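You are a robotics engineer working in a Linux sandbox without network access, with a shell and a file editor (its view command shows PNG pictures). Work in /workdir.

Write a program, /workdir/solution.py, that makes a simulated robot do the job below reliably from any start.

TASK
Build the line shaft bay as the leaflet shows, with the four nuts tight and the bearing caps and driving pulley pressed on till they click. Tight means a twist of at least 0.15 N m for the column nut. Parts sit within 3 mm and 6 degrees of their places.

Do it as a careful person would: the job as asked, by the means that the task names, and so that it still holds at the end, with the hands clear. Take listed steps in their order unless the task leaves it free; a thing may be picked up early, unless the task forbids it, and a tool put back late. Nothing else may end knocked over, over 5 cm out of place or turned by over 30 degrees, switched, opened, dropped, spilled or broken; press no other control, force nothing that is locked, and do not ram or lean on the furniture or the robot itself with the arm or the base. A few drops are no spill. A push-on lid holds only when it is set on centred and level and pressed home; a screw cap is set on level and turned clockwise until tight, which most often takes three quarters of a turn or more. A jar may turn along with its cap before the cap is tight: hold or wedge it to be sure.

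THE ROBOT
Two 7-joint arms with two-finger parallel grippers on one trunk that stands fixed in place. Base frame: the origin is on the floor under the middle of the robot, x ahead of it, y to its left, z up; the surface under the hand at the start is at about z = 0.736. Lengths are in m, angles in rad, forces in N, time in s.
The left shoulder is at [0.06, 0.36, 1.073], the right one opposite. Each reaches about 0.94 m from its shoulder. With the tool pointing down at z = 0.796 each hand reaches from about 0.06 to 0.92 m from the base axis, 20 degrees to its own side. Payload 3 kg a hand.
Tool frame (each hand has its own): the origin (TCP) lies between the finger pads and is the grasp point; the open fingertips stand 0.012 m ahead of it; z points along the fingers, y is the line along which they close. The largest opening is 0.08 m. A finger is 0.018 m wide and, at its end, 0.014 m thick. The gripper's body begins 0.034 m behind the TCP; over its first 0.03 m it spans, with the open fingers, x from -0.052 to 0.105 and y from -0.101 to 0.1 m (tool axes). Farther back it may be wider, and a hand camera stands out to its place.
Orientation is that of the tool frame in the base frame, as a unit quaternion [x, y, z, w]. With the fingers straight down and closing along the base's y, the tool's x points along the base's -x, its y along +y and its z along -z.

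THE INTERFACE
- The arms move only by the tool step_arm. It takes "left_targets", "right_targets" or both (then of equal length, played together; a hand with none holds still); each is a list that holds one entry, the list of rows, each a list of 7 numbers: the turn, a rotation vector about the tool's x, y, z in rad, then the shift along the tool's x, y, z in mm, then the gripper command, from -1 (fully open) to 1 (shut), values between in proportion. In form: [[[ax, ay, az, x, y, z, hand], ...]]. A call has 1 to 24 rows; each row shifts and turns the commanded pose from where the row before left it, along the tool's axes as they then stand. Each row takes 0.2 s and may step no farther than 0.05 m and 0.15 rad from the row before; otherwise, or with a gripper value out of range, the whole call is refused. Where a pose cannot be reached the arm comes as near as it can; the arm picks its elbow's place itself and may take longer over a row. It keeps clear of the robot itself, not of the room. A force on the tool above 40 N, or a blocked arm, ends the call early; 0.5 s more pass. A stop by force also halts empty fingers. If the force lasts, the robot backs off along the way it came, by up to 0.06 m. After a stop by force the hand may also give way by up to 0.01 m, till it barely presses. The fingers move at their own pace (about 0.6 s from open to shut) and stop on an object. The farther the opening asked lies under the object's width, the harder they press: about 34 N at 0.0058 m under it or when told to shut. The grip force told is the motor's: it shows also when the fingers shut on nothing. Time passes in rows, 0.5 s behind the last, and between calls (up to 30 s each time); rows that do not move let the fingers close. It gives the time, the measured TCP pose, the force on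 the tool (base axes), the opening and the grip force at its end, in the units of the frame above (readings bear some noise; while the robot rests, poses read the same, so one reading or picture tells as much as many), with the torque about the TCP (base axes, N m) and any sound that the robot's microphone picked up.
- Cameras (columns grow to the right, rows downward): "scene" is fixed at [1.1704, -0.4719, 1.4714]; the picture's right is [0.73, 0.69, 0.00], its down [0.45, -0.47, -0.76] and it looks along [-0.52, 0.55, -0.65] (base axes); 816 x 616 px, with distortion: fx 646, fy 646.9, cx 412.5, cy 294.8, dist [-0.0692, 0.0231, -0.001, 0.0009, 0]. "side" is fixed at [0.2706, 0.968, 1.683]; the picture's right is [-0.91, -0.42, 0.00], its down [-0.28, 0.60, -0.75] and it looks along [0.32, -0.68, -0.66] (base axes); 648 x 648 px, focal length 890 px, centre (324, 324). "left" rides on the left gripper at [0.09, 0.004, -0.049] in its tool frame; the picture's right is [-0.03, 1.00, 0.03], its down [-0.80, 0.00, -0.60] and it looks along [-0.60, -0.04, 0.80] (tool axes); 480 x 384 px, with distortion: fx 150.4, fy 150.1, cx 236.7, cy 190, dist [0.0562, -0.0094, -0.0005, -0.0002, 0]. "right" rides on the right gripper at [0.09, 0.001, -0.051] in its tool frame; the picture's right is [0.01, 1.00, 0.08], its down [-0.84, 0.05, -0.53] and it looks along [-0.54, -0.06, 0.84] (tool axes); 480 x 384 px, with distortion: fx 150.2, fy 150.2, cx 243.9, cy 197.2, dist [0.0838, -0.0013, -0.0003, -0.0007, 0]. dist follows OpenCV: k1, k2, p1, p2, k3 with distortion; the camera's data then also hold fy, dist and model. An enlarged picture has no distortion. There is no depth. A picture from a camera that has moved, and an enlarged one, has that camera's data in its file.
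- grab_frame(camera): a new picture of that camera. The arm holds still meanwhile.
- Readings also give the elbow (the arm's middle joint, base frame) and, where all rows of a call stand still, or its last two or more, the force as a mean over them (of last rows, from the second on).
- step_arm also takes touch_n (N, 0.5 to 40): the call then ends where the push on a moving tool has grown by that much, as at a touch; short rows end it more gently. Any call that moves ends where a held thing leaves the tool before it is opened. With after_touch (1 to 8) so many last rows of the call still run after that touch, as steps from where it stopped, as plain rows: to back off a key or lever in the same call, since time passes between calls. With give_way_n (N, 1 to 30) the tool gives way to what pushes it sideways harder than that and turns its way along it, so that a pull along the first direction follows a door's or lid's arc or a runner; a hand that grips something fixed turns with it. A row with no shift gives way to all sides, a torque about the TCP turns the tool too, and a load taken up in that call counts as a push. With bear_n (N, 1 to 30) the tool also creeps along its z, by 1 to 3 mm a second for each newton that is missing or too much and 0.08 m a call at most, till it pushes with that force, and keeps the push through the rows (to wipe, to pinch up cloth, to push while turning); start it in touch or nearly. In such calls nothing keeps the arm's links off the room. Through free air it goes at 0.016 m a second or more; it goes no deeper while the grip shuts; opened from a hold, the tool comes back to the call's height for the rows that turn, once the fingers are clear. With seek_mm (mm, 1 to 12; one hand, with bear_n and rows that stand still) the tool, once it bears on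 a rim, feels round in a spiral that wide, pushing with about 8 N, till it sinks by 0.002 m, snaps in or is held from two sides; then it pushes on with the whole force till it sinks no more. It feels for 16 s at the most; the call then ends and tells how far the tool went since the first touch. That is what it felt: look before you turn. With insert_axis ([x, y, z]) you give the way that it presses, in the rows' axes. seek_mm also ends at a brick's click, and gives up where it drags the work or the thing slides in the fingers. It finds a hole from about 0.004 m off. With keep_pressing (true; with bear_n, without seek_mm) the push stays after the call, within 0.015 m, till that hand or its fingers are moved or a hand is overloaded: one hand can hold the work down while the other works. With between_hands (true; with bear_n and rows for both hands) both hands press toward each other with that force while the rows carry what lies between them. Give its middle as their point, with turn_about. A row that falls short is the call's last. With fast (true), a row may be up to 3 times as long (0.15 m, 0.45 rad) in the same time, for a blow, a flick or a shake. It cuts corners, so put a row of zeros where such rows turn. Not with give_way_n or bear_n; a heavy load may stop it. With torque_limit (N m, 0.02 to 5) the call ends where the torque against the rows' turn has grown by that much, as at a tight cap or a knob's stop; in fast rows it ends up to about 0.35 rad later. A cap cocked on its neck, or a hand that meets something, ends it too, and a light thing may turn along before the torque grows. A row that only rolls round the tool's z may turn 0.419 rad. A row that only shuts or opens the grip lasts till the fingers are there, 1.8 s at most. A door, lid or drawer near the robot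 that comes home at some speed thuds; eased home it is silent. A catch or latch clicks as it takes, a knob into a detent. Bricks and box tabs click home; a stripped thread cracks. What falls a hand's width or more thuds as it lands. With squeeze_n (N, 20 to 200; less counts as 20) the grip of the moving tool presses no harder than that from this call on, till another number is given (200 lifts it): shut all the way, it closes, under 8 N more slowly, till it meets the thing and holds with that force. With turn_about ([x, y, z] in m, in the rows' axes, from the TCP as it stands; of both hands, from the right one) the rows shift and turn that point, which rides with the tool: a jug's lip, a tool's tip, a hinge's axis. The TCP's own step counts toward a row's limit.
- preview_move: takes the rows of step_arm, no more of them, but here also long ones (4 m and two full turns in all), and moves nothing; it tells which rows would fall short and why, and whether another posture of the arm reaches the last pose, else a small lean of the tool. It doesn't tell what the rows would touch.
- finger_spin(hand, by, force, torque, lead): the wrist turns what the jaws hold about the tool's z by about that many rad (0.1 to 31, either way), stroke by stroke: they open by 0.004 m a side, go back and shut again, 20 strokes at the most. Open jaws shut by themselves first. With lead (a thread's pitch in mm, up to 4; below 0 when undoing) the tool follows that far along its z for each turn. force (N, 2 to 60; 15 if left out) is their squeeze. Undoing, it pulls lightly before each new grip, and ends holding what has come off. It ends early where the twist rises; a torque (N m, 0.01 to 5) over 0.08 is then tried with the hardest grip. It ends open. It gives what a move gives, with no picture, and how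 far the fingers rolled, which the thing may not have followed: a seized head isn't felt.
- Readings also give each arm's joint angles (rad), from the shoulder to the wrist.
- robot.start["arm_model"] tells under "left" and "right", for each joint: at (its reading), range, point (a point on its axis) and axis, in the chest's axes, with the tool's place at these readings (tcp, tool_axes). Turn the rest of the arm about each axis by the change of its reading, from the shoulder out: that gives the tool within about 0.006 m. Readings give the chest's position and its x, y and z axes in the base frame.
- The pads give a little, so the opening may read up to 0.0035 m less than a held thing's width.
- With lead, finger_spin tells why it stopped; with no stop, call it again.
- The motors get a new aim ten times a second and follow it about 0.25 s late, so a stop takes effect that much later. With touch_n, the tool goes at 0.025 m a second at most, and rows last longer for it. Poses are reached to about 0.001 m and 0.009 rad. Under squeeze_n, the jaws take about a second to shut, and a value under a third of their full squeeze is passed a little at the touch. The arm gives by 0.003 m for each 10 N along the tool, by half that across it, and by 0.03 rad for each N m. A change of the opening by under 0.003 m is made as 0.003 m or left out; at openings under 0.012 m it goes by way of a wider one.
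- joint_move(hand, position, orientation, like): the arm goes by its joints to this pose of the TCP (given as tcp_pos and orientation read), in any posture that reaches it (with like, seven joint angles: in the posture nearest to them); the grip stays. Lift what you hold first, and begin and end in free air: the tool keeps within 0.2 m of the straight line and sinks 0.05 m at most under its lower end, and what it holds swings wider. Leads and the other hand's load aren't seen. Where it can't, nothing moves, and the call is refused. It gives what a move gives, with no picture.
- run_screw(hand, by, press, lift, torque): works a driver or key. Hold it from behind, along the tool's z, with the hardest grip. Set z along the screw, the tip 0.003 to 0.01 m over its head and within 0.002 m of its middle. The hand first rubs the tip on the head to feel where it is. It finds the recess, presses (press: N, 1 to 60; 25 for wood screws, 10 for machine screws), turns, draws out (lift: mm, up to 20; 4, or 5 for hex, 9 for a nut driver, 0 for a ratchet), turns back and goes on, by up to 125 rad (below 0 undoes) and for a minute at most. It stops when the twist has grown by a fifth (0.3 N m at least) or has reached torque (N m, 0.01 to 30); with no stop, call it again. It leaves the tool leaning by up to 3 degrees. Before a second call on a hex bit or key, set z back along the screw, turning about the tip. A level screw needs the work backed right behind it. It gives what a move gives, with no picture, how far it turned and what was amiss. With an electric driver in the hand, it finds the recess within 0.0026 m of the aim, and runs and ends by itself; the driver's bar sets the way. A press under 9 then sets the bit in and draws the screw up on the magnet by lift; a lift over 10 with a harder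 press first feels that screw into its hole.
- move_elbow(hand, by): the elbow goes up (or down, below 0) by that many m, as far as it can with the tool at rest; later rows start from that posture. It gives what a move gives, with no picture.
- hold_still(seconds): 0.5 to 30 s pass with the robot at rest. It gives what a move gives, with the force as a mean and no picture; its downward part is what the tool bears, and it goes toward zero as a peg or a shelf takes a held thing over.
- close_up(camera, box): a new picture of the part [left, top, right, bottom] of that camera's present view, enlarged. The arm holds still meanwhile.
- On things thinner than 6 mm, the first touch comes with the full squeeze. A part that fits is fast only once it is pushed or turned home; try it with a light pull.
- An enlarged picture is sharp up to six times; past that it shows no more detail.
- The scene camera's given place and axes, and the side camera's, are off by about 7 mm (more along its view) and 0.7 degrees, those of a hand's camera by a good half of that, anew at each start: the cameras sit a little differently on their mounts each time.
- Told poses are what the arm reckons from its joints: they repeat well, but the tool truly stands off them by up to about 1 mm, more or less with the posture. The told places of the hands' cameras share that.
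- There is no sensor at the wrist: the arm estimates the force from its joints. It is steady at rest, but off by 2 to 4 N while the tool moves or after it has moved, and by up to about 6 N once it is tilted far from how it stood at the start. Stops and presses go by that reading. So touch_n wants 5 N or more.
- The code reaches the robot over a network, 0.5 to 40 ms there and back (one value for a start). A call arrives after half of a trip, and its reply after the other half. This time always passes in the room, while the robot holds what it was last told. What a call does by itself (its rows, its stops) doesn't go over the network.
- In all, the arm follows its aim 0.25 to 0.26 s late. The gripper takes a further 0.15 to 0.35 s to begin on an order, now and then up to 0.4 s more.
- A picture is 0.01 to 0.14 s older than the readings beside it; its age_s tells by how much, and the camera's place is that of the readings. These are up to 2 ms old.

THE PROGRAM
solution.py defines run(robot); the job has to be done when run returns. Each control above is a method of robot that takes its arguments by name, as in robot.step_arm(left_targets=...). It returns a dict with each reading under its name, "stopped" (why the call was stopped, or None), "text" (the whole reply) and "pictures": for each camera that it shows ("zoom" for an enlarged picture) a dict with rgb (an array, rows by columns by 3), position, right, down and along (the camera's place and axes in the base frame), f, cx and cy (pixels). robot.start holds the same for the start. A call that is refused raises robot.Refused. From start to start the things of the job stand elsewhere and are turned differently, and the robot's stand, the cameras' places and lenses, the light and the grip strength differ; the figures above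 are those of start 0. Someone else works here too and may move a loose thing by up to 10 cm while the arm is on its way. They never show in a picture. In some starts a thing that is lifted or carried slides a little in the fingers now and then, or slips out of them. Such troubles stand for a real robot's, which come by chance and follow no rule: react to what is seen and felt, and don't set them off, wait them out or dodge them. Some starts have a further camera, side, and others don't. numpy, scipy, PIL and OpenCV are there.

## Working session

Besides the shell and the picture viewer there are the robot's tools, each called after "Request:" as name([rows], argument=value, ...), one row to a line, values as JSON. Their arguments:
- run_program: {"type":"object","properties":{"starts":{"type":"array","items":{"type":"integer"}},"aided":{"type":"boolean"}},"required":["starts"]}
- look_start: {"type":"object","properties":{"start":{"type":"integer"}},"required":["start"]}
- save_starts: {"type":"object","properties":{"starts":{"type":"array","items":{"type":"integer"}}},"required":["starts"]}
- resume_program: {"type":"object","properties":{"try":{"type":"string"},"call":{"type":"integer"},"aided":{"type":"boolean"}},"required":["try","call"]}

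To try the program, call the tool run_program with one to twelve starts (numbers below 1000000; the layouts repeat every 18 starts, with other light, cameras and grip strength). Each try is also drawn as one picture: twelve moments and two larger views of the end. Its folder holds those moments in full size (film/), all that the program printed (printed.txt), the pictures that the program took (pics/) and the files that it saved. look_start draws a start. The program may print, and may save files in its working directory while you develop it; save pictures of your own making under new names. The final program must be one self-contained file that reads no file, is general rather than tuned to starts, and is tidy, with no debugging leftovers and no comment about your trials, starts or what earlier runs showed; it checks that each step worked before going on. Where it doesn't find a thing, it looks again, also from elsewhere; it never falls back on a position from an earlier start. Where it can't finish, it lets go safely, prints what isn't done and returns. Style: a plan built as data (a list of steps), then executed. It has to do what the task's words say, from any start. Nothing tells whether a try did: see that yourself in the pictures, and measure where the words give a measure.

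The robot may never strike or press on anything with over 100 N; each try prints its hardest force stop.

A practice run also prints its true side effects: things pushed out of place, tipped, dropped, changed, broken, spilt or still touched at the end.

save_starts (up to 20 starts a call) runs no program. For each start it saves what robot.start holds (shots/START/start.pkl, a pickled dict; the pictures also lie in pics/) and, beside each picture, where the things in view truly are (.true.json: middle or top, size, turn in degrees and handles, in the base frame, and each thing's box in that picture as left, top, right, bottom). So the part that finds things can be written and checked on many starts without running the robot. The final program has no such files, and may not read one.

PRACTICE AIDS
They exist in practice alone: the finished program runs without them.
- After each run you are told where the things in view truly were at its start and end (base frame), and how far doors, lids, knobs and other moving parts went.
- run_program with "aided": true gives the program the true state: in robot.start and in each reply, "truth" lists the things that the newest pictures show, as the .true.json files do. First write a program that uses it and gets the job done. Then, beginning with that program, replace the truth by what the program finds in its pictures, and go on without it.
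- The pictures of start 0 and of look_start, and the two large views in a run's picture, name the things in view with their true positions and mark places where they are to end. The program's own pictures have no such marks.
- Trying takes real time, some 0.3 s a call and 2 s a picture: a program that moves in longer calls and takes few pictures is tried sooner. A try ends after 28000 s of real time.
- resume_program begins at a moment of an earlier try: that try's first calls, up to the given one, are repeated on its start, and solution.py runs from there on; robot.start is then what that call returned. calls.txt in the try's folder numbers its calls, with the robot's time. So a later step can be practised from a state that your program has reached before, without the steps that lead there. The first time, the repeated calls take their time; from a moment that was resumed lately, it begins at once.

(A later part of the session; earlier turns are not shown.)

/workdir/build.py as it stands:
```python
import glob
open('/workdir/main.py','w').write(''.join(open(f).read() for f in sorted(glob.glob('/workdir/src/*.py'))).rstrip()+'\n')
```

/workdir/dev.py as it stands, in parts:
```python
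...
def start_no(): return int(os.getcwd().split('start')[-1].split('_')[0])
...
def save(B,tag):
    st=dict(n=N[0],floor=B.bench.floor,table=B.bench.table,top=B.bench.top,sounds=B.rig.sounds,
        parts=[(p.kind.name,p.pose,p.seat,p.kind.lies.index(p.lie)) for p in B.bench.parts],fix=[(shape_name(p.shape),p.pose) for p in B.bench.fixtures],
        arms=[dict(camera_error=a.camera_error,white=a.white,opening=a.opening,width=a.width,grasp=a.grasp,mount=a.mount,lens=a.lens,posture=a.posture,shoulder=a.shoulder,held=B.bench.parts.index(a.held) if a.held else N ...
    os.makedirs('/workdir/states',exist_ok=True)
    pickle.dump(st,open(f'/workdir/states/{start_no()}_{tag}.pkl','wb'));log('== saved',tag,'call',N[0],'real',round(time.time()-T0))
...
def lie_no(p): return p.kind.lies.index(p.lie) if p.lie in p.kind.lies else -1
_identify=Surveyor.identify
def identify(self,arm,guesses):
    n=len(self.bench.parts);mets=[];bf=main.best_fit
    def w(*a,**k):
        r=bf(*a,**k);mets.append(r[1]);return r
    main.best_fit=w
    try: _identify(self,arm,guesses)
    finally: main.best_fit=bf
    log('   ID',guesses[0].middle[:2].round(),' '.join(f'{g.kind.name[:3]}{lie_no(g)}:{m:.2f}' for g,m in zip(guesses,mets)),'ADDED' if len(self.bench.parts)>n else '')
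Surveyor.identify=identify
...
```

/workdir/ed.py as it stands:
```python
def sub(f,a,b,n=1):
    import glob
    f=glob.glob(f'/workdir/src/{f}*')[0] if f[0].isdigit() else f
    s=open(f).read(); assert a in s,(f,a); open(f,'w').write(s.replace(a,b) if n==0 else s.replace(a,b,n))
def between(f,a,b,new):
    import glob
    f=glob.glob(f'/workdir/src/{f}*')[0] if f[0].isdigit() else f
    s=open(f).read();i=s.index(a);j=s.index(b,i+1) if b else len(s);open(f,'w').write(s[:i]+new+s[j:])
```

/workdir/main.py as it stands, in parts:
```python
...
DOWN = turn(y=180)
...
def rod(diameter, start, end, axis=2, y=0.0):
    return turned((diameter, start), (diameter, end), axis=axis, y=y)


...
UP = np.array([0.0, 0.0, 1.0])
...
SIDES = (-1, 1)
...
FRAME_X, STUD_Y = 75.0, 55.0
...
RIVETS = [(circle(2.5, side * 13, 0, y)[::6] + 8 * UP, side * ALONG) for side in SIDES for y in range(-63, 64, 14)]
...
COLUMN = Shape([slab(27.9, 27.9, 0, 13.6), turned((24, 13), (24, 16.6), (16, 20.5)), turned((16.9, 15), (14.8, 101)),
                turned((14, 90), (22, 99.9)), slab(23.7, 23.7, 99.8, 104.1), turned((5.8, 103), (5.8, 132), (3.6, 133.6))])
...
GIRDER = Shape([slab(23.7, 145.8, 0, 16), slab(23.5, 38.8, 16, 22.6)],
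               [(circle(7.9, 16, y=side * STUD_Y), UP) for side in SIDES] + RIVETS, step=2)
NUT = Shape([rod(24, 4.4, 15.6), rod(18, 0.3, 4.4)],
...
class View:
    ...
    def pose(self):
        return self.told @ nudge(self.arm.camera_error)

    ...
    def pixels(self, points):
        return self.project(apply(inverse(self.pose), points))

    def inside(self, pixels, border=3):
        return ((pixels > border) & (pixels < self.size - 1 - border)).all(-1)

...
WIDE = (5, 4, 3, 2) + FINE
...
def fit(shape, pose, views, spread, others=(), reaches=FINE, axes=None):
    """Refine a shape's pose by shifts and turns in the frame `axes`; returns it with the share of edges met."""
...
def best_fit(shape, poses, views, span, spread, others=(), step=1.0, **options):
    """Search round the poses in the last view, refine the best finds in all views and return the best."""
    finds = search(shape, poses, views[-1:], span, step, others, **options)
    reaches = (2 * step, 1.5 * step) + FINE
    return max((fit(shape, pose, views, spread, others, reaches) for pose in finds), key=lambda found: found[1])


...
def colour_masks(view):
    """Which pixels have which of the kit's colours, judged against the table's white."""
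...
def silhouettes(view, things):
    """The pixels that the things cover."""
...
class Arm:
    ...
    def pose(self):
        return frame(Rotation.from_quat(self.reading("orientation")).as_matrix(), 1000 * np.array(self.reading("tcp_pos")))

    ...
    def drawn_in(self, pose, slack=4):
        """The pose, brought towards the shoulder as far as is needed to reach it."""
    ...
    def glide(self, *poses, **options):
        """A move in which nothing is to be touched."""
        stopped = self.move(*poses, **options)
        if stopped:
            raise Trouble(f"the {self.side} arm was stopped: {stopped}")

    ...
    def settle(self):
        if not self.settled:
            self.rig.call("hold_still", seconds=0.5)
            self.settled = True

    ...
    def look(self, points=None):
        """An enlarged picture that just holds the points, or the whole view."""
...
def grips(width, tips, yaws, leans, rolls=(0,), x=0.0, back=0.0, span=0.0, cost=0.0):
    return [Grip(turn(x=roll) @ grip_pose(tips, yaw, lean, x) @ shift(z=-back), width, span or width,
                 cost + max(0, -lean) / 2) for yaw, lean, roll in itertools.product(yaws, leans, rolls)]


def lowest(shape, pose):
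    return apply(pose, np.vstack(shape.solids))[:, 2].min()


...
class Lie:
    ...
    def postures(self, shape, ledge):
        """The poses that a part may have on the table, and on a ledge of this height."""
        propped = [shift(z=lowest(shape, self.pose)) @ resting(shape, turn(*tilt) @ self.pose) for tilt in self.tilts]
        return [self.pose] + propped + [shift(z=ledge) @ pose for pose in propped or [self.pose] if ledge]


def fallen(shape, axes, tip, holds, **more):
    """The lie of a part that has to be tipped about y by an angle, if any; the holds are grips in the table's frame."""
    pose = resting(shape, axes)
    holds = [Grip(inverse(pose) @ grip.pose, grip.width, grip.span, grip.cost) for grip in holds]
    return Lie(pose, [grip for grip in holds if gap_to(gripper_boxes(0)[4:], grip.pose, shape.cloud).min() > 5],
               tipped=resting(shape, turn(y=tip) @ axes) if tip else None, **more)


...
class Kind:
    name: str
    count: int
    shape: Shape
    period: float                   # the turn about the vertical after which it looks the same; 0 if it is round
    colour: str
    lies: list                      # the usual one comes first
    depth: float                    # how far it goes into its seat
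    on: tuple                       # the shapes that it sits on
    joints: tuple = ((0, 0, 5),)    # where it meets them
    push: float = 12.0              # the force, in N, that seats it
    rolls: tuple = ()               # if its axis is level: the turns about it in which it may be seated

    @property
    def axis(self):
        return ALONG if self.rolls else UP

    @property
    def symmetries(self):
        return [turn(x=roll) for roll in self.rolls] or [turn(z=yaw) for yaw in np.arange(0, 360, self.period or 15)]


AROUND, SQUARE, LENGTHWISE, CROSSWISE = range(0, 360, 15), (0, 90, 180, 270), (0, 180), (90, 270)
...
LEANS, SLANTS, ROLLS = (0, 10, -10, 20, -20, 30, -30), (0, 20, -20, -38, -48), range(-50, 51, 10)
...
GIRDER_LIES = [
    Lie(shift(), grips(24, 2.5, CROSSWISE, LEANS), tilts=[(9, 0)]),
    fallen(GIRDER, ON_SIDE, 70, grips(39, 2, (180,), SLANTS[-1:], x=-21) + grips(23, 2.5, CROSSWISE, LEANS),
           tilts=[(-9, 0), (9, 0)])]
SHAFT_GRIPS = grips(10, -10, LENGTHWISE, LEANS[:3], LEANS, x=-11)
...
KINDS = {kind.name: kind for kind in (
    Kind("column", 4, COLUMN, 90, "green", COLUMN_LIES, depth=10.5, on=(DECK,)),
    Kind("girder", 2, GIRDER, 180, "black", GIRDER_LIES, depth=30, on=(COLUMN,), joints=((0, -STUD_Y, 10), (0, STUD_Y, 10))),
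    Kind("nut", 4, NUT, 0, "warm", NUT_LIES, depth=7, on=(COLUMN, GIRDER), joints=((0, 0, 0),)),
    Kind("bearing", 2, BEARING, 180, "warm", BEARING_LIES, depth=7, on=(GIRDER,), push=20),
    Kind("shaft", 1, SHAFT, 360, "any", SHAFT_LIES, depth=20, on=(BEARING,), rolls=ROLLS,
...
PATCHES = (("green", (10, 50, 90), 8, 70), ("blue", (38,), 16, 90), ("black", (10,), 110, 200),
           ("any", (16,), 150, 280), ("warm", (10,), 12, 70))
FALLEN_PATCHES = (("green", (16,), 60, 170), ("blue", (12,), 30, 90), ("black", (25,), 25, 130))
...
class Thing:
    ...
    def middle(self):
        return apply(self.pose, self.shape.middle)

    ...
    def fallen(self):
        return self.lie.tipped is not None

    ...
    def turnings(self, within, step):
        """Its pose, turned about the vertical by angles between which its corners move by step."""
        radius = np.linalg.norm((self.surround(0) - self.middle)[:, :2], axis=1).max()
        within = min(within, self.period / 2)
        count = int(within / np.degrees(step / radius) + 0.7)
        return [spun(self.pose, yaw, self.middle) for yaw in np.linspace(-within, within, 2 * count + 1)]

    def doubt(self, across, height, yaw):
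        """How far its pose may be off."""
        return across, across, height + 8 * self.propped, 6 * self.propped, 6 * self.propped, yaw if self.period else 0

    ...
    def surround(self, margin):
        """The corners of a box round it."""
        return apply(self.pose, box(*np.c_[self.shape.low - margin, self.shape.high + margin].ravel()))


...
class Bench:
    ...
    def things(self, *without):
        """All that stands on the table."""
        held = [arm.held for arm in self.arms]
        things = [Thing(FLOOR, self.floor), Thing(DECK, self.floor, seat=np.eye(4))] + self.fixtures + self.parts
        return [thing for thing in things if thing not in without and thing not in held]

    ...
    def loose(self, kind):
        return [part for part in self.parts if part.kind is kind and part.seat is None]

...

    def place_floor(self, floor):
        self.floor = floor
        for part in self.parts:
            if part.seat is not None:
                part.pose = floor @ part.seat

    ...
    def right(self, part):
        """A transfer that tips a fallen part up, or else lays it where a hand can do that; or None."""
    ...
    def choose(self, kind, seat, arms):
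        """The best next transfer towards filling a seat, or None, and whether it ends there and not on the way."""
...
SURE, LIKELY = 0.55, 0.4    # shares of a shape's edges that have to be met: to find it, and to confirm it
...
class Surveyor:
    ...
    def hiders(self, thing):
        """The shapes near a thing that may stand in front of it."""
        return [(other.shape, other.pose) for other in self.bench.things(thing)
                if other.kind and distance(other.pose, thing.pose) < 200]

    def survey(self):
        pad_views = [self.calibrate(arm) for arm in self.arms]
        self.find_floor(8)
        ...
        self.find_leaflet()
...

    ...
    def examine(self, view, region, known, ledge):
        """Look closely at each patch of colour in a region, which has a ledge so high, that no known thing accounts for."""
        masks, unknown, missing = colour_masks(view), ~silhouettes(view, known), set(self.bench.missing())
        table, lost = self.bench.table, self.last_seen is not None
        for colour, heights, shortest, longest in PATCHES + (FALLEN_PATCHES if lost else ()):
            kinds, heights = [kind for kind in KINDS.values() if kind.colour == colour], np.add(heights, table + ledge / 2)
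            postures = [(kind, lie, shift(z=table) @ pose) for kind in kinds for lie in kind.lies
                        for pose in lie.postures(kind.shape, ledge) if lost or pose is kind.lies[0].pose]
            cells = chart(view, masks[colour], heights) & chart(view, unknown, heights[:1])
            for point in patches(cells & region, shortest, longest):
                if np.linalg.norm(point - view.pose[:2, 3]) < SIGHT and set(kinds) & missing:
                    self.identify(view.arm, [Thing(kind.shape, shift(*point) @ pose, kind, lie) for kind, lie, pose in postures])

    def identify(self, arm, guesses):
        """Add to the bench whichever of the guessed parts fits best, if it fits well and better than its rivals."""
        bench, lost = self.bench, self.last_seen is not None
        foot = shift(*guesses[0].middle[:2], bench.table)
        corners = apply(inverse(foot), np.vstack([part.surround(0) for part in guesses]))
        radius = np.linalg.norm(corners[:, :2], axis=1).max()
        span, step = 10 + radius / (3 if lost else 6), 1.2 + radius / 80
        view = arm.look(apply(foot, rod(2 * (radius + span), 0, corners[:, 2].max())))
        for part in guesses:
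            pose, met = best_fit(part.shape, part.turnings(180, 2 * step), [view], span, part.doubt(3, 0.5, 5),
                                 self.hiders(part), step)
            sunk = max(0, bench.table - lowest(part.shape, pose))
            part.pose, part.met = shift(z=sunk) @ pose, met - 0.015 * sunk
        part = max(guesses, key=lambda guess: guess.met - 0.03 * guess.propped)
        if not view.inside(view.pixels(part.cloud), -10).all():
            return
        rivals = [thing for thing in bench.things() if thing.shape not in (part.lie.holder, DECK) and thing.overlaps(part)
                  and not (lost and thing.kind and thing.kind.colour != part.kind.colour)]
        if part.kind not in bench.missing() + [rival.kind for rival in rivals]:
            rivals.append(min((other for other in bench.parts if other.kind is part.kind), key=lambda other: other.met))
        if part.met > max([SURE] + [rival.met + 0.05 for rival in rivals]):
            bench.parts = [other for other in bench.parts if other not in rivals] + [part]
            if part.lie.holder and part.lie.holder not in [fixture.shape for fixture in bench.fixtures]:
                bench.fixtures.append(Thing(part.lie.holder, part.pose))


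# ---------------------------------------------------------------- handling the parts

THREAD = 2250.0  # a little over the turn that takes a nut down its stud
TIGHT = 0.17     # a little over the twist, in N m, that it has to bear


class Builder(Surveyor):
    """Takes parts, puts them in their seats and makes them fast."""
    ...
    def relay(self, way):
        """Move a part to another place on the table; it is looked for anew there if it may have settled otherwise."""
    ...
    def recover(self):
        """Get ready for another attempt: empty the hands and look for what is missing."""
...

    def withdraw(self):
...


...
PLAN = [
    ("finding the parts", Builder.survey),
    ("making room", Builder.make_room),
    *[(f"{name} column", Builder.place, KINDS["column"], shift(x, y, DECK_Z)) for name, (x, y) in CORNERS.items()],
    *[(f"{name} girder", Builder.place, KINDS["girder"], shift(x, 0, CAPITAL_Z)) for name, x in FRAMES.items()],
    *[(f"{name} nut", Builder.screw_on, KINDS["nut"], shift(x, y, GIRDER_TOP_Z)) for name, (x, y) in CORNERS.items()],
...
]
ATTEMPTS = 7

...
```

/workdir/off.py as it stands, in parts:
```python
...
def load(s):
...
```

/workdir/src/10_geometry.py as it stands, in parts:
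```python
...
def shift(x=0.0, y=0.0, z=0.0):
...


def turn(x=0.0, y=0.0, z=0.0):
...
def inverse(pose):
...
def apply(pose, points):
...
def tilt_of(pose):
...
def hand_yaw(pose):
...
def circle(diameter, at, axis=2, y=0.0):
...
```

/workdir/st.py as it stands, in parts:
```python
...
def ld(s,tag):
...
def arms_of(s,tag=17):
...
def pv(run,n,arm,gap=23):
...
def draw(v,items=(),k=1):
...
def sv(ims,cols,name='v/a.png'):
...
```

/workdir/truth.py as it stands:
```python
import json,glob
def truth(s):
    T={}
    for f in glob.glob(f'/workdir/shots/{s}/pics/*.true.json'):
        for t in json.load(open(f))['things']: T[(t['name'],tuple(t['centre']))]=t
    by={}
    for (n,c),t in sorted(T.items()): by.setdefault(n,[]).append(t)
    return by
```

```bash
cd /workdir && cat > t39.py <<'E'
from st import *
R=pickle.load(open('v/ids0.pkl','rb'))+pickle.load(open('v/ids1.pkl','rb'))
rows=[]
for r in R:
    if not r['added']: continue
    B,b=ld(r['s'],r['step']);A=arms_of(r['s'],r['step']);v=pv(r['run'],r['n'],A[r['side']],80);K=KINDS[r['kind']]
    t=Thing(K.shape,r['pose']);m=colour_masks(v)[K.colour];sil=silhouettes(v,[t])
    known=silhouettes(v,[x for x in b.things() if x.kind is None or x.seat is not None])
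    sc=v.focal/np.linalg.norm(t.middle-v.pose[:3,3])
    d=cv2.distanceTransform((~sil).astype(np.uint8),cv2.DIST_L2,5)/sc
    ring=(d>3)&(d<15)
    r['in']=m[sil].mean();r['ring']=(m&~known)[ring].mean();r['im']=draw(v,[(K.shape,r['pose'])]);rows.append(r)
for k in KINDS:
    x=sorted([r for r in rows if r['kind']==k],key=lambda r:r['in']-r['ring'])
    print(k,len(x),' '.join(f"{r['in']*100:.0f}-{r['ring']*100:.0f}/{r['met']*100:.0f}" for r in x[:24]))
x=sorted(rows,key=lambda r:r['in']-r['ring'])[:24];ims=[]
for r in x:
    im=cv2.resize(r['im'],(260,208),interpolation=cv2.INTER_AREA);cv2.putText(im,f"{r['kind']} {r['in']*100:.0f}-{r['ring']*100:.0f}/{r['met']*100:.0f} s{r['s']}",(2,14),0,.5,(255,255,0),1);ims.append(im)
sv(ims,6)
E
python3 t39.py
```

```text
column 115 19-13/37 53-10/42 56-7/47 57-8/43 57-7/43 55-4/40 70-17/43 56-3/30 60-6/39 60-5/52 61-5/29 59-3/44 60-4/40 60-3/45 60-3/55 61-3/51 67-9/73 60-2/57 59-0/83 67-8/78 61-2/50 59-0/78 62-2/49 60-0/80
girder 65 20-42/54 8-6/71 8-6/72 10-0/58 17-4/63 17-0/56 22-0/82 26-3/56 74-38/45 73-37/45 42-6/79 74-38/46 74-37/44 38-1/82 38-0/65 47-7/78 75-35/52 40-0/76 43-0/80 46-1/78 52-4/73 52-0/81 90-36/81 69-14/64
nut 4 46-0/70 89-0/64 92-0/55 95-0/75
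bearing 23 78-36/71 45-0/82 67-0/87 88-19/82 85-0/64 85-0/75 86-0/68 86-0/67 86-0/81 86-0/64 86-0/65 86-0/65 87-0/83 87-0/67 88-0/70 90-0/70 90-0/60 90-0/74 91-1/79 91-0/70 92-0/87 92-0/87 94-0/80
shaft 2 26-4/65 29-4/60
cap 6 80-5/76 75-0/64 79-2/75 80-0/84 84-0/81 92-1/79
pulley 7 76-0/68 77-0/80 77-0/69 78-0/83 80-0/73 80-0/75 80-0/74
```

View /workdir/v/a.png

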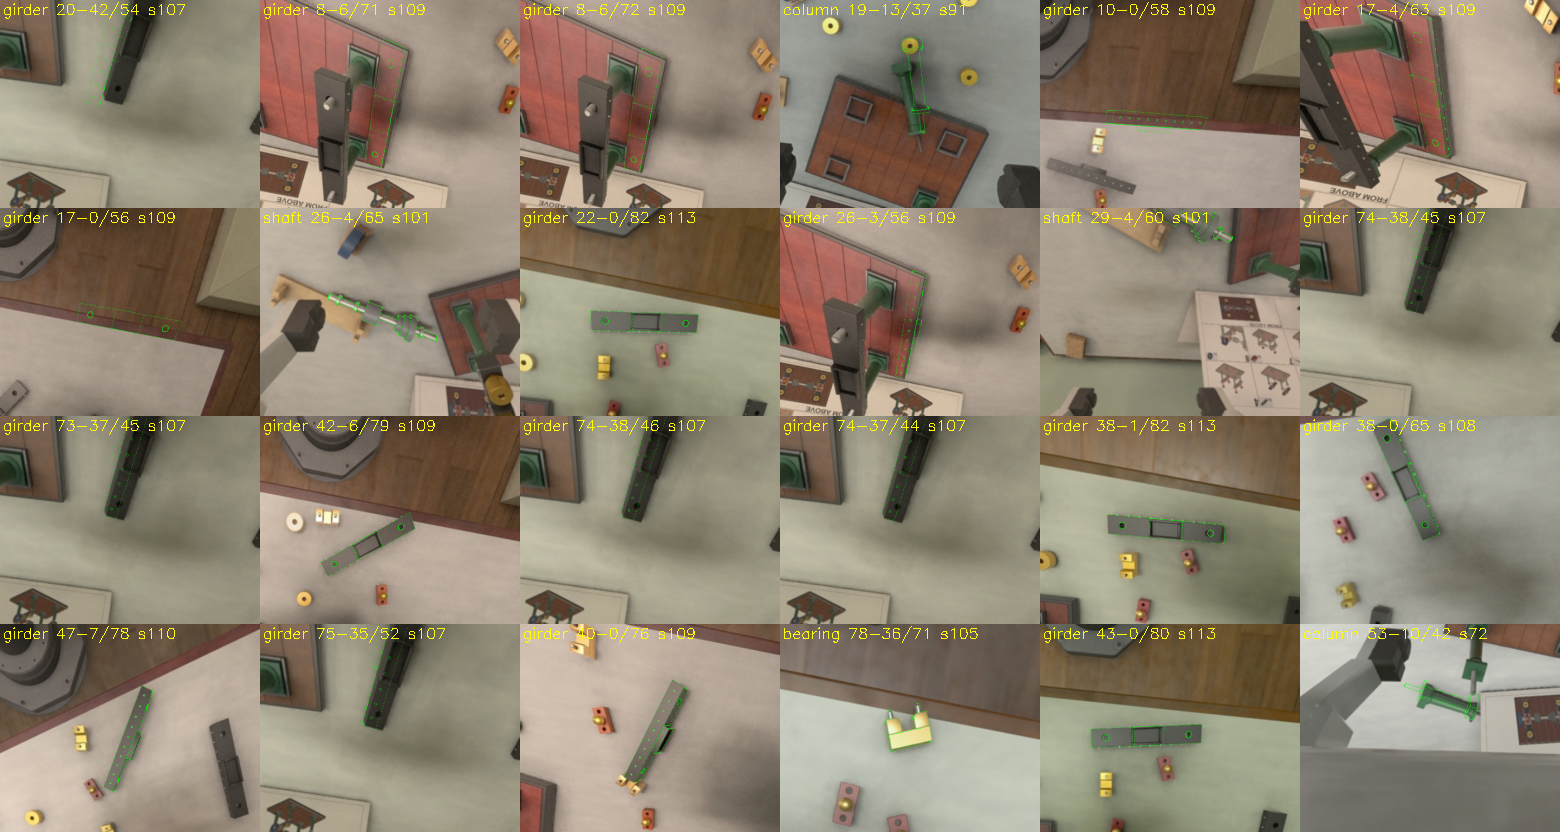

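```bash
cd /workdir && cat > t40.py <<'E'
from st import *
R=pickle.load(open('v/ids0.pkl','rb'))+pickle.load(open('v/ids1.pkl','rb'))
o=[]
for r in R:
    if r['kind']!='girder' or not r['added']: continue
    A=arms_of(r['s'],r['step']);v=pv(r['run'],r['n'],A[r['side']],80)
    sil=cv2.erode(silhouettes(v,[Thing(GIRDER,r['pose'])]).astype(np.uint8),np.ones((7,7)))>0
    rgb=v.rgb/v.arm.white;val=rgb.max(2);pale=(val-rgb.min(2))<.2*val;br=np.percentile(val[pale],80)
    h,s,val=cv2.split(cv2.cvtColor((rgb/br).astype(np.float32),cv2.COLOR_RGB2HSV))
    o.append((np.median(s[sil]),np.percentile(val[sil],75),r['met'],r['s']))
print(' '.join(f'{a*100:.0f},{b*100:.0f},{c*100:.0f}' for a,b,c,d in sorted(o)))
E
python3 t40.py; for r in runs/04[1-7]_*; do awk '/^===== 1/{exit} /^ *ID.*gir/{n++} /stands</{s++} END{printf "%d ", n}' $r/log.txt; done
```

```text
2,54,78 2,53,65 2,45,68 2,57,76 3,39,62 3,49,78 3,40,63 3,53,79 3,45,64 3,43,68 3,43,81 4,31,79 4,30,85 4,90,54 4,32,67 4,31,82 4,55,73 4,37,69 4,30,79 4,44,84 4,32,73 5,37,65 5,28,78 5,44,78 5,34,69 5,25,65 5,51,81 5,36,71 6,31,65 6,34,46 6,31,81 6,22,61 6,52,57 6,30,85 6,36,71 7,28,63 7,34,67 7,34,44 7,34,52 7,34,45 8,34,45 8,33,72 8,28,62 8,27,78 8,58,82 8,28,77 9,18,61 9,54,82 9,55,80 10,22,73 11,30,81 11,28,62 12,23,59 12,18,34 14,25,65 14,19,70 18,25,65 19,18,83 19,25,64 35,50,58 37,70,56 45,73,71 45,46,56 47,72,72 49,71,63
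2 2 2 3 2 2 2 2 3 3 6 2 2 2 2 7 2 2 3 3 3 2 2 3 0 2 3 3 2 2 3 4 2 2 2 2 4 6 2 3 2 3 2 2 2 3 2 2 6 6 3 3 3 2 2 3 4 
```

```bash
cd /workdir && cat > e_.py <<'E'
from ed import *
sub('35','''            "any":''','''            "grey": value + saturation < 0.66,
            "any":''')
sub('50','    colour: str\n','    colours: tuple                  # the last one covers it most fully\n')
for c in ('green','warm','any','blue'): sub('50',f', "{c}", ',f', ("{c}",), ',0)
sub('50','''180, "black", GIRDER_LIES, depth=30, on=(COLUMN,), joints=''','''180, ("black", "grey"), GIRDER_LIES, depth=30, on=(COLUMN,),
         joints=''')
sub('50','''           ("any", (16,), 150, 280),''','''           ("grey", (10,), 125, 180), ("any", (16,), 150, 280),''')
sub('60','if kind.colour == colour]','if colour in kind.colours]')
sub('60','thing.kind.colour != part.kind.colour','thing.kind.colours != part.kind.colours')
sub('t39.py','[K.colour]','[K.colours[-1]]')
E
python3 e_.py && python3 build.py && grep -n '"green"\|"warm"\|"any"\|"blue"' src/50* | cut -c1-150 && python3 t39.py | sed -n 2p
```

```text
139:    Kind("column", 4, COLUMN, 90, ("green",), COLUMN_LIES, depth=10.5, on=(DECK,)),
142:    Kind("nut", 4, NUT, 0, ("warm",), NUT_LIES, depth=7, on=(COLUMN, GIRDER), joints=((0, 0, 0),)),
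143:    Kind("bearing", 2, BEARING, 180, ("warm",), BEARING_LIES, depth=7, on=(GIRDER,), push=20),
144:    Kind("shaft", 1, SHAFT, 360, ("any",), SHAFT_LIES, depth=20, on=(BEARING,), rolls=ROLLS,
146:    Kind("cap", 2, CAP, 180, ("warm",), CAP_LIES, depth=6.5, on=(BEARING,)),
147:    Kind("pulley", 1, PULLEY, 180, ("blue",), PULLEY_LIES, depth=18, on=(SHAFT,), joints=((0, 0, 0),), rolls=ROLLS))}
150:PATCHES = (("green", (10, 50, 90), 8, 70), ("blue", (38,), 16, 90), ("black", (10,), 110, 200),
151:           ("grey", (10,), 125, 180), ("any", (16,), 150, 280), ("warm", (10,), 12, 70))
152:FALLEN_PATCHES = (("green", (16,), 60, 170), ("blue", (12,), 30, 90), ("black", (25,), 25, 130))
girder 65 25-43/54 6-15/71 6-14/72 0-0/56 0-0/58 20-14/63 34-15/56 94-61/81 80-43/45 81-44/46 81-44/45 81-43/44 81-43/52 97-57/65 86-36/34 98-43/70 95-41/61 98-43/64 95-38/62 94-37/71 96-38/83 94-36/65 97-38/85 95-36/72
```

```bash
cd /workdir && cat > e_.py <<'E'
from ed import *
sub('20','''               [(circle(7.9, 16, y=side * STUD_Y), UP) for side in SIDES] + RIVETS, step=2)''',
'''               [(circle(7.9, 8 + 8 * face, y=end * STUD_Y), face * UP) for face in SIDES for end in SIDES] + RIVETS, step=2)''')
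sub('50','''           tilts=[(-9, 0), (9, 0)])]''','''           tilts=[(-9, 0), (9, 0)]),
    fallen(GIRDER, turn(z=90) @ turn(y=180), 125, grips(24, 4, LENGTHWISE, (-60, 60, -50, 50), x=-64))]''')
sub('50','''    push: float = 12.0 ''','''    tint: float = 0.0               # the share of it that has to show its colour, if other things have such edges
    push: float = 12.0 ''')
sub('50','''         joints=((0, -STUD_Y, 10), (0, STUD_Y, 10))),''','''         joints=((0, -STUD_Y, 10), (0, STUD_Y, 10)), tint=0.6),''')
between('60','    def identify(',"        rivals = [thing",'''    def identify(self, arm, guesses):
        """Find out which of the guessed parts fits best. One that does not lie as usual gets a second look from beside."""
        def likelihood(guess):
            return guess.met - 0.03 * guess.propped

        lost, foot = self.last_seen is not None, shift(*guesses[0].middle[:2], self.bench.table)
        corners = apply(inverse(foot), np.vstack([part.surround(0) for part in guesses]))
        radius = np.linalg.norm(corners[:, :2], axis=1).max()
        span, step = 10 + radius / (3 if lost else 6), 1.2 + radius / 80
        view = arm.look(apply(foot, rod(2 * (radius + span), 0, corners[:, 2].max())))
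        for part in guesses:
            self.bench.settle(part, *best_fit(part.shape, part.turnings(180, 2 * step), [view], span, part.doubt(3, 0.5, 5),
                                              self.hiders(part), step))
        part = max(guesses, key=likelihood)
        if part.met < SURE or not view.inside(view.pixels(part.cloud), -10).all():
            return
        if colour_masks(view)[part.kind.colours[-1]][silhouettes(view, [part])].mean() < part.kind.tint:
            return
        if part.propped or part.fallen:
            stand, first = arm.pose, part.met
            arm.glide(arm.drawn_in(shift(y=np.copysign(90, part.middle[1] - stand[1, 3])) @ stand))
            views = [view, arm.look(part.surround(15))]
            arm.glide(stand)
            for part in guesses:
                self.bench.settle(part, *fit(part.shape, part.pose, views, part.doubt(6, 0.5, 5), self.hiders(part), WIDE))
            part = max(guesses, key=likelihood)
        self.enter(part, lost)

    def enter(self, part, lost):
        """Add a part to the bench if it fits well, and better than what was thought to lie there."""
        bench = self.bench
''')
sub('60','stand, first = arm.pose, part.met','stand = arm.pose')
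sub('50','''    def place_floor(''','''    def settle(self, part, pose, met):
        """Give a part the pose that was fitted to it; one that sinks into the table is raised, and trusted less."""
        sunk = max(0, self.table - lowest(part.shape, pose))
        part.pose, part.met = shift(z=sunk) @ pose, met - 0.015 * sunk

    def place_floor(''')
sub('80','ATTEMPTS = 7','ATTEMPTS = 10')
sub('dev.py',"for g,m in zip(guesses,mets)),","for g,m in zip(guesses,mets)),'=>',' '.join(f'{g.met:.2f}' for g in guesses) if any(g.met>m+.005 for g,m in zip(guesses,mets)) else '',")
E
python3 e_.py && python3 build.py && cat > t41.py <<'E'
from st import *
B,b=ld(108,7);A=arms_of(108,7);K=KINDS['girder']
view=pv('047_start108',509,A['l'],80)
gs=[Thing(K.shape,shift(808,322,b.table)@pose,K,lie) for lie in K.lies for pose in lie.postures(K.shape,0)]
for p in gs: b.settle(p,*best_fit(p.shape,p.turnings(180,4.3),[view],35,p.doubt(3,.5,5),[],2.15))
print([round(g.met,2) for g in gs],len(K.lies[2].grips))
p=gs[-1];b.parts=[q for q in b.parts if q.kind is not K or q.seat is not None]+[p]
t0=time.time();w,d=b.choose(K,PLAN[7][3],b.arms);f=lambda T:f'{T[:3,3].round()} yaw{hand_yaw(T):.0f} tilt{tilt_of(T@DOWN):.0f}'
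print(w and (w.arm.side,w.cost,w.grip.makeshift,f(w.start@w.grip.entry),f(w.goal@w.grip.pose),tilt_of(w.goal)),time.time()-t0)
# how often would upright girders be taken for upside-down ones?
R=pickle.load(open('v/ids0.pkl','rb'))+pickle.load(open('v/ids1.pkl','rb'));o=[]
for r in R:
    if r['kind']=='girder' and r['added'] and r['met']>.6:
        B,b=ld(r['s'],r['step']);v=pv(r['run'],r['n'],arms_of(r['s'],r['step'])[r['side']],80)
        p=Thing(K.shape,shift(*r['pt'],b.table)@K.lies[2].pose,K,K.lies[2])
        o.append(best_fit(p.shape,p.turnings(180,4.3),[v],35,p.doubt(3,.5,5),[],2.15)[1]-r['met'])
print((np.sort(o)*100).round())
E
python3 t41.py; cat sol_topple.py
```

```text
[np.float64(0.48), np.float64(0.64), np.float64(0.35), np.float64(0.41), np.float64(0.34), np.float64(0.75)] 4
('left', np.float64(18.00854637600232), True, '[829. 318. 753.] yaw-9 tilt0', '[658. 220. 753.] yaw0 tilt0', np.float64(180.0)) 5.695732831954956
[-50. -41. -34. -32. -31. -31. -24. -23. -22. -21. -21. -20. -20. -18. -18. -17. -17. -16. -16. -15. -14. -14. -14. -13. -11. -10. -10.  -9.  -8.  -8.  -7.  -7.  -7.  -7.  -6.  -6.  -5.  -5.  -5.
  -4.  -4.  -3.  -3.  -2.  -2.  -1.  -1.  -1.  -0.   1.   3.   4.  13.]
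import sys
sys.path.insert(0,'/workdir')
from dev import *
import traceback
def run(robot):
    B=Builder(robot);B.survey();save(B,'1');b=B.bench
    rng=np.random.default_rng(start_no())
    for name,axes,tip,holds in (('bearing',turn(),68,grips(32,2,LENGTHWISE,SLANTS)),('cap',turn(),64,grips(33,2,LENGTHWISE,SLANTS,x=-3)),
          ('nut',turn(),72,grips(24,5,AROUND,SLANTS,x=-3)),('column',turn(),35,grips(24,91.5,SQUARE,SLANTS)),('column',turn(),35,grips(24,91.5,SQUARE,SLANTS)),
          ('pulley',turn(),45,grips(52,19,LENGTHWISE,SLANTS)),('bearing',turn(z=90),74,grips(16,6,LENGTHWISE,SLANTS,x=-8))):
        log('=====',name)
        try:
            p=min(b.loose(KINDS[name]),key=lambda p:p.pose[0,3])
            p=topple(B,p,rng,axes,tip,holds);out=[lie_no(p)]
            while p.fallen and len(out)<6:
                w=b.right(p)
                if not w: out.append('NONE');break
                B.take(w);B.relay(w);p=b.parts[-1];out.append(lie_no(p))
            print(N[0],name,out)
        except (Trouble,StopIteration) as e:
            print(N[0],name,repr(e))
            try: B.let_go()
            except Trouble: break
            for k in b.missing(): k.count-=1
    B.withdraw()
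```

```bash
cd /workdir && cat > e_.py <<'E'
from ed import *
sub('50','''125, grips(24, 4, LENGTHWISE, (-60, 60, -50, 50), x=-64))]''','''125,
           grips(24, 4, LENGTHWISE, (-60, 60), x=-64) + grips(24, 8, LENGTHWISE, LEANS))]''')
E
python3 e_.py && python3 build.py && cat > solution.py <<'E'
import sys
sys.path.insert(0,'/workdir')
from dev import *
def run(robot):
    B=Builder(robot);B.survey();save(B,'1');b=B.bench
    rng=np.random.default_rng(start_no())
    for k in range(2):
        try:
            p=b.loose(KINDS['girder'])[0];out=[]
            K=p.kind;old=p.lie
            for _ in range(3):
                if p.lie is K.lies[2]: break
                if p.lie is K.lies[0]:
                    p.lie=fallen(GIRDER,turn(z=90),125,grips(24,2,LENGTHWISE,(-60,60),x=-64)+grips(24,3,LENGTHWISE,LEANS))
                B.relay(b.right(p));p=b.parts[-1];out.append(lie_no(p))
            out.append('|')
            while p.fallen and len(out)<9:
                w=b.right(p)
                if not w: out.append('NONE');break
                B.relay(w);p=b.parts[-1];out.append(lie_no(p))
            print(N[0],out)
        except (Trouble,StopIteration,AttributeError) as e:
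            print(N[0],out,repr(e))
            try: B.recover()
            except Trouble: break
    B.withdraw()
E
```

```text
(no output)
```

Request:
run_program(starts=[115,116,117,118])

```text
start 115: the program ran to its end; ended at 172 s after 128 calls; force stops 0; side effects: none; picture: runs/048_start115/film.png
truly, at the start (base frame, m): bay floor middle [0.733, -0.265, 0.749], turned -114.0 degrees; bay column middle [0.842, -0.059, 0.801], turned -87.0 degrees; bay column middle [0.91, 0.048, 0.801], turned -74.0 degrees; bay column middle [0.798, -0.475, 0.801], turned -92.0 degrees; bay column middle [0.868, -0.503, 0.801], turned -84.0 degrees; bay girder middle [0.785, 0.088, 0.746], turned -101.0 degrees; shaft bearing middle [0.697, -0.046, 0.749], turned -129.0 degrees; bay girder middle [0.875, 0.215, 0.746], turned -96.0 degrees; shaft bearing middle [0.762, -0.022, 0.749], turned -113.0 degrees; line shaft middle [0.629, -0.583, 0.767], turned 155.0 degrees; column nut middle [0.567, -0.143, 0.742], turned -116.0 degrees; column nut middle [0.588, -0.089, 0.742], turned -92.0 degrees; column nut middle [0.551, -0.186, 0.742], turned -119.0 degrees; column nut middle [0.578, -0.282, 0.742], turned -75.0 degrees; bearing cap middle [0.724, 0.042, 0.746], turned -81.0 degrees; bearing cap middle [0.662, 0.014, 0.746], turned -74.0 degrees
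truly, at the end (base frame, m): bay floor middle [0.733, -0.265, 0.749], turned -114.0 degrees; bay column middle [0.842, -0.059, 0.801], turned -87.0 degrees; bay column middle [0.91, 0.048, 0.801], turned -74.0 degrees; bay column middle [0.798, -0.475, 0.801], turned -92.0 degrees; bay column middle [0.868, -0.503, 0.801], turned -84.0 degrees; bay girder middle [0.785, 0.088, 0.746], turned -101.0 degrees; shaft bearing middle [0.697, -0.046, 0.749], turned -129.0 degrees; bay girder middle [0.875, 0.215, 0.746], turned -96.0 degrees; shaft bearing middle [0.762, -0.022, 0.749], turned -113.0 degrees; line shaft middle [0.629, -0.583, 0.767], turned 155.0 degrees; column nut middle [0.567, -0.143, 0.742], turned -116.0 degrees; column nut middle [0.588, -0.089, 0.742], turned -92.0 degrees; column nut middle [0.551, -0.186, 0.742], turned -119.0 degrees; column nut middle [0.578, -0.282, 0.742], turned -75.0 degrees; bearing cap middle [0.724, 0.042, 0.746], turned -81.0 degrees; bearing cap middle [0.662, 0.014, 0.746], turned -74.0 degrees
126 [] AttributeError("'NoneType' object has no attribute 'part'")
126 [] AttributeError("'NoneType' object has no attribute 'part'")

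start 116: the program ran to its end; ended at 159 s after 110 calls; force stops 0; side effects: none; picture: runs/048_start116/film.png
truly, at the start (base frame, m): bay floor middle [0.774, 0.132, 0.757], turned -81.0 degrees; bay column middle [0.74, 0.316, 0.809], turned -87.0 degrees; bay column middle [0.757, 0.387, 0.809], turned -57.0 degrees; bay column middle [0.889, -0.038, 0.809], turned -114.0 degrees; bay column middle [0.883, -0.124, 0.809], turned -109.0 degrees; bay girder middle [0.546, 0.427, 0.753], turned -76.0 degrees; shaft bearing middle [0.67, 0.347, 0.757], turned -76.0 degrees; bay girder middle [0.514, 0.522, 0.753], turned -67.0 degrees; shaft bearing middle [0.559, 0.16, 0.757], turned 95.0 degrees; line shaft middle [0.809, -0.161, 0.775], turned -176.0 degrees; column nut middle [0.643, 0.125, 0.75], turned -68.0 degrees; column nut middle [0.599, 0.216, 0.75], turned -97.0 degrees; column nut middle [0.606, 0.072, 0.75], turned -76.0 degrees; column nut middle [0.586, -0.022, 0.75], turned -47.0 degrees; bearing cap middle [0.708, 0.458, 0.754], turned 66.0 degrees; bearing cap middle [0.596, 0.393, 0.754], turned -61.0 degrees
truly, at the end (base frame, m): bay floor middle [0.774, 0.132, 0.757], turned -81.0 degrees; bay column middle [0.74, 0.316, 0.809], turned -87.0 degrees; bay column middle [0.757, 0.387, 0.809], turned -57.0 degrees; bay column middle [0.889, -0.038, 0.809], turned -114.0 degrees; bay column middle [0.883, -0.124, 0.809], turned -109.0 degrees; bay girder middle [0.546, 0.427, 0.753], turned -76.0 degrees; shaft bearing middle [0.67, 0.347, 0.757], turned -76.0 degrees; bay girder middle [0.514, 0.522, 0.753], turned -67.0 degrees; shaft bearing middle [0.559, 0.16, 0.757], turned 95.0 degrees; line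 shaft middle [0.809, -0.161, 0.775], turned -176.0 degrees; column nut middle [0.643, 0.125, 0.75], turned -68.0 degrees; column nut middle [0.599, 0.216, 0.75], turned -97.0 degrees; column nut middle [0.606, 0.072, 0.75], turned -76.0 degrees; column nut middle [0.586, -0.022, 0.75], turned -47.0 degrees; bearing cap middle [0.708, 0.458, 0.754], turned 66.0 degrees; bearing cap middle [0.596, 0.393, 0.754], turned -61.0 degrees
108 [] AttributeError("'NoneType' object has no attribute 'part'")
108 [] AttributeError("'NoneType' object has no attribute 'part'")

start 117: the program ran to its end; ended at 171 s after 128 calls; force stops 0; side effects: none; picture: runs/048_start117/film.png
truly, at the start (base frame, m): bay floor middle [0.738, -0.06, 0.748], turned -80.0 degrees; bay column middle [0.819, 0.11, 0.799], turned -87.0 degrees; bay column middle [0.807, 0.188, 0.799], turned -65.0 degrees; bay column middle [0.798, -0.269, 0.799], turned -58.0 degrees; bay column middle [0.919, -0.358, 0.799], turned -84.0 degrees; bay girder middle [0.74, 0.282, 0.744], turned -102.0 degrees; shaft bearing middle [0.737, 0.154, 0.747], turned 68.0 degrees; bay girder middle [0.771, 0.384, 0.744], turned -79.0 degrees; shaft bearing middle [0.702, 0.244, 0.747], turned -101.0 degrees; line shaft middle [0.703, -0.392, 0.765], turned -171.0 degrees; column nut middle [0.594, -0.001, 0.741], turned -86.0 degrees; column nut middle [0.593, 0.049, 0.741], turned -94.0 degrees; column nut middle [0.627, -0.22, 0.741], turned -67.0 degrees; column nut middle [0.562, -0.188, 0.741], turned -66.0 degrees; bearing cap middle [0.691, 0.113, 0.744], turned 79.0 degrees; bearing cap middle [0.624, 0.084, 0.744], turned -127.0 degrees
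truly, at the end (base frame, m): bay floor middle [0.738, -0.06, 0.748], turned -80.0 degrees; bay column middle [0.819, 0.11, 0.799], turned -87.0 degrees; bay column middle [0.807, 0.188, 0.799], turned -65.0 degrees; bay column middle [0.798, -0.269, 0.799], turned -58.0 degrees; bay column middle [0.919, -0.358, 0.799], turned -84.0 degrees; bay girder middle [0.74, 0.282, 0.744], turned -102.0 degrees; shaft bearing middle [0.737, 0.154, 0.747], turned 68.0 degrees; bay girder middle [0.771, 0.384, 0.744], turned -79.0 degrees; shaft bearing middle [0.702, 0.244, 0.747], turned -101.0 degrees; line shaft middle [0.703, -0.392, 0.765], turned -171.0 degrees; column nut middle [0.594, -0.001, 0.741], turned -86.0 degrees; column nut middle [0.593, 0.049, 0.741], turned -94.0 degrees; column nut middle [0.627, -0.22, 0.741], turned -67.0 degrees; column nut middle [0.562, -0.188, 0.741], turned -66.0 degrees; bearing cap middle [0.691, 0.113, 0.744], turned 79.0 degrees; bearing cap middle [0.624, 0.084, 0.744], turned -127.0 degrees
125 [] AttributeError("'NoneType' object has no attribute 'part'")
125 [] AttributeError("'NoneType' object has no attribute 'part'")

start 118: the program ran to its end; ended at 158 s after 132 calls; force stops 0; side effects: none; picture: runs/048_start118/film.png
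truly, at the start (base frame, m): bay floor middle [0.738, -0.098, 0.755], turned -89.0 degrees; bay column middle [0.839, 0.057, 0.807], turned -114.0 degrees; bay column middle [0.803, 0.108, 0.807], turned -116.0 degrees; bay column middle [0.846, -0.269, 0.807], turned -66.0 degrees; bay column middle [0.928, -0.373, 0.807], turned -53.0 degrees; bay girder middle [0.802, 0.229, 0.751], turned -86.0 degrees; shaft bearing middle [0.674, 0.07, 0.755], turned -110.0 degrees; bay girder middle [0.814, 0.361, 0.751], turned -138.0 degrees; shaft bearing middle [0.84, 0.164, 0.755], turned -52.0 degrees; line shaft middle [0.695, -0.36, 0.773], turned 165.0 degrees; column nut middle [0.581, -0.059, 0.748], turned -74.0 degrees; column nut middle [0.579, 0.041, 0.748], turned -130.0 degrees; column nut middle [0.554, -0.155, 0.748], turned -134.0 degrees; column nut middle [0.565, -0.259, 0.748], turned -74.0 degrees; bearing cap middle [0.756, 0.141, 0.752], turned -96.0 degrees; bearing cap middle [0.648, 0.117, 0.752], turned -87.0 degrees
truly, at the end (base frame, m): bay floor middle [0.738, -0.098, 0.755], turned -89.0 degrees; bay column middle [0.839, 0.057, 0.807], turned -114.0 degrees; bay column middle [0.803, 0.108, 0.807], turned -116.0 degrees; bay column middle [0.846, -0.269, 0.807], turned -66.0 degrees; bay column middle [0.928, -0.373, 0.807], turned -53.0 degrees; bay girder middle [0.802, 0.229, 0.751], turned -86.0 degrees; shaft bearing middle [0.674, 0.07, 0.755], turned -110.0 degrees; bay girder middle [0.814, 0.361, 0.751], turned -138.0 degrees; shaft bearing middle [0.84, 0.164, 0.755], turned -52.0 degrees; line shaft middle [0.695, -0.36, 0.773], turned 165.0 degrees; column nut middle [0.581, -0.059, 0.748], turned -74.0 degrees; column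 nut middle [0.579, 0.041, 0.748], turned -130.0 degrees; column nut middle [0.554, -0.155, 0.748], turned -134.0 degrees; column nut middle [0.565, -0.259, 0.748], turned -74.0 degrees; bearing cap middle [0.756, 0.141, 0.752], turned -96.0 degrees; bearing cap middle [0.648, 0.117, 0.752], turned -87.0 degrees
129 [] AttributeError("'NoneType' object has no attribute 'part'")
129 [] AttributeError("'NoneType' object has no attribute 'part'")
```

```bash
cd /workdir && cat > t42.py <<'E'
from st import *
K=KINDS['girder'];f=lambda T:f'{T[:3,3].round()} yaw{hand_yaw(T):.0f} tilt{tilt_of(T@DOWN):.0f}'
for tip in (104,112):
  for s in (115,116,117,118):
    B,b=ld(s,1);p=b.loose(K)[0]
    p.lie=fallen(GIRDER,turn(z=90)@turn(y=180),tip,grips(24,4,LENGTHWISE,(-30,-38,-48,-56,38,48),x=-64)+grips(24,8,LENGTHWISE,LEANS))
    p.pose=p.pose@turn(z=90)@p.lie.pose;o=[];t0=time.time()
    for k in range(2):
        w=b.right(p)
        if not w: o.append(None);break
        o.append(f'{w.arm.side[0]} {f(w.start@w.grip.entry)}>{f(w.goal@w.grip.pose)}');p.pose=w.goal
        if tilt_of(w.goal)<170: break
    print(tip,s,o,round(time.time()-t0))
E
python3 t42.py
```

```text
104 115 ['l [786.  89. 754.] yaw-11 tilt0>[700. 132. 754.] yaw-90 tilt0', 'l [700.  68. 753.] yaw-90 tilt30>[680.  91. 868.] yaw-90 tilt74'] 3
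104 116 ['l [547. 426. 763.] yaw14 tilt0>[520. 420. 763.] yaw60 tilt0', 'l [488. 365. 762.] yaw-120 tilt30>[501. 364. 876.] yaw-60 tilt74'] 2
104 117 ['l [740. 282. 753.] yaw-12 tilt0>[668. 284. 753.] yaw-120 tilt0', 'l [636. 229. 752.] yaw-120 tilt30>[648. 247. 866.] yaw-90 tilt74'] 3
104 118 ['l [737. 225. 759.] yaw-176 tilt30>[764. 223. 874.] yaw-90 tilt74'] 1
112 115 ['l [786.  89. 754.] yaw-11 tilt0>[700. 104. 754.] yaw-120 tilt0', 'l [668.  49. 753.] yaw-120 tilt38>[636. -17. 862.] yaw-90 tilt74'] 3
112 116 ['l [547. 426. 763.] yaw14 tilt0>[576. 448. 763.] yaw60 tilt0', 'l [544. 393. 762.] yaw-120 tilt38>[556. 363. 871.] yaw-60 tilt74'] 2
112 117 ['l [740. 282. 753.] yaw-12 tilt0>[668. 284. 753.] yaw-120 tilt0', 'l [636. 229. 752.] yaw-120 tilt38>[644. 195. 861.] yaw-90 tilt74'] 3
112 118 ['l [737. 225. 759.] yaw-176 tilt30>[716. 280. 759.] yaw-90 tilt30', 'l [716. 280. 759.] yaw-90 tilt38>[696. 331. 868.] yaw-60 tilt74'] 2
```

```bash
cd /workdir && sed -i 's/turn(y=180), 125,/turn(y=180), 112,/; s/grips(24, 4, LENGTHWISE, (-60, 60), x=-64)/grips(24, 4, (180,), (-38,), x=-64)/' src/50_bench.py && python3 build.py && sed -i 's/turn(z=90),125,grips(24,2,LENGTHWISE,(-60,60)/turn(z=90),112,grips(24,2,LENGTHWISE,(-38,)/' solution.py
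```

```text
(no output)
```

Request:
run_program(starts=[116,117])

```text
start 116: the program ran to its end; ended at 683 s after 422 calls; force stops 0; side effects: none; picture: runs/049_start116/film.png
truly, at the start (base frame, m): bay floor middle [0.774, 0.132, 0.757], turned -81.0 degrees; bay column middle [0.74, 0.316, 0.809], turned -87.0 degrees; bay column middle [0.757, 0.387, 0.809], turned -57.0 degrees; bay column middle [0.889, -0.038, 0.809], turned -114.0 degrees; bay column middle [0.883, -0.124, 0.809], turned -109.0 degrees; bay girder middle [0.546, 0.427, 0.753], turned -76.0 degrees; shaft bearing middle [0.67, 0.347, 0.757], turned -76.0 degrees; bay girder middle [0.514, 0.522, 0.753], turned -67.0 degrees; shaft bearing middle [0.559, 0.16, 0.757], turned 95.0 degrees; line shaft middle [0.809, -0.161, 0.775], turned -176.0 degrees; column nut middle [0.643, 0.125, 0.75], turned -68.0 degrees; column nut middle [0.599, 0.216, 0.75], turned -97.0 degrees; column nut middle [0.606, 0.072, 0.75], turned -76.0 degrees; column nut middle [0.586, -0.022, 0.75], turned -47.0 degrees; bearing cap middle [0.708, 0.458, 0.754], turned 66.0 degrees; bearing cap middle [0.596, 0.393, 0.754], turned -61.0 degrees
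truly, at the end (base frame, m): bay floor middle [0.774, 0.132, 0.757], turned -81.0 degrees; bay column middle [0.74, 0.316, 0.809], turned -87.0 degrees; bay column middle [0.757, 0.387, 0.809], turned -57.0 degrees; bay column middle [0.889, -0.038, 0.809], turned -114.0 degrees; bay column middle [0.883, -0.124, 0.809], turned -109.0 degrees; bay girder middle [0.557, 0.36, 0.753], turned -150.0 degrees; shaft bearing middle [0.67, 0.347, 0.757], turned -76.0 degrees; bay girder middle [0.494, 0.572, 0.753], turned 60.0 degrees; shaft bearing middle [0.559, 0.16, 0.757], turned 95.0 degrees; line shaft middle [0.809, -0.161, 0.775], turned -176.0 degrees; column nut middle [0.643, 0.125, 0.75], turned -68.0 degrees; column nut middle [0.599, 0.216, 0.75], turned -97.0 degrees; column nut middle [0.606, 0.072, 0.75], turned -76.0 degrees; column nut middle [0.586, -0.022, 0.75], turned -47.0 degrees; bearing cap middle [0.708, 0.458, 0.754], turned 66.0 degrees; bearing cap middle [0.596, 0.393, 0.754], turned -61.0 degrees
261 [0, 2, '|', 0]
419 [2, '|', 2, 2, 0]

start 117: the program ran to its end; ended at 855 s after 393 calls; force stops 0; side effects: none; picture: runs/049_start117/film.png
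truly, at the start (base frame, m): bay floor middle [0.738, -0.06, 0.748], turned -80.0 degrees; bay column middle [0.819, 0.11, 0.799], turned -87.0 degrees; bay column middle [0.807, 0.188, 0.799], turned -65.0 degrees; bay column middle [0.798, -0.269, 0.799], turned -58.0 degrees; bay column middle [0.919, -0.358, 0.799], turned -84.0 degrees; bay girder middle [0.74, 0.282, 0.744], turned -102.0 degrees; shaft bearing middle [0.737, 0.154, 0.747], turned 68.0 degrees; bay girder middle [0.771, 0.384, 0.744], turned -79.0 degrees; shaft bearing middle [0.702, 0.244, 0.747], turned -101.0 degrees; line shaft middle [0.703, -0.392, 0.765], turned -171.0 degrees; column nut middle [0.594, -0.001, 0.741], turned -86.0 degrees; column nut middle [0.593, 0.049, 0.741], turned -94.0 degrees; column nut middle [0.627, -0.22, 0.741], turned -67.0 degrees; column nut middle [0.562, -0.188, 0.741], turned -66.0 degrees; bearing cap middle [0.691, 0.113, 0.744], turned 79.0 degrees; bearing cap middle [0.624, 0.084, 0.744], turned -127.0 degrees
truly, at the end (base frame, m): 
272 [0, 0, 0, '|']
390 [0, 0, 0, '|']
```

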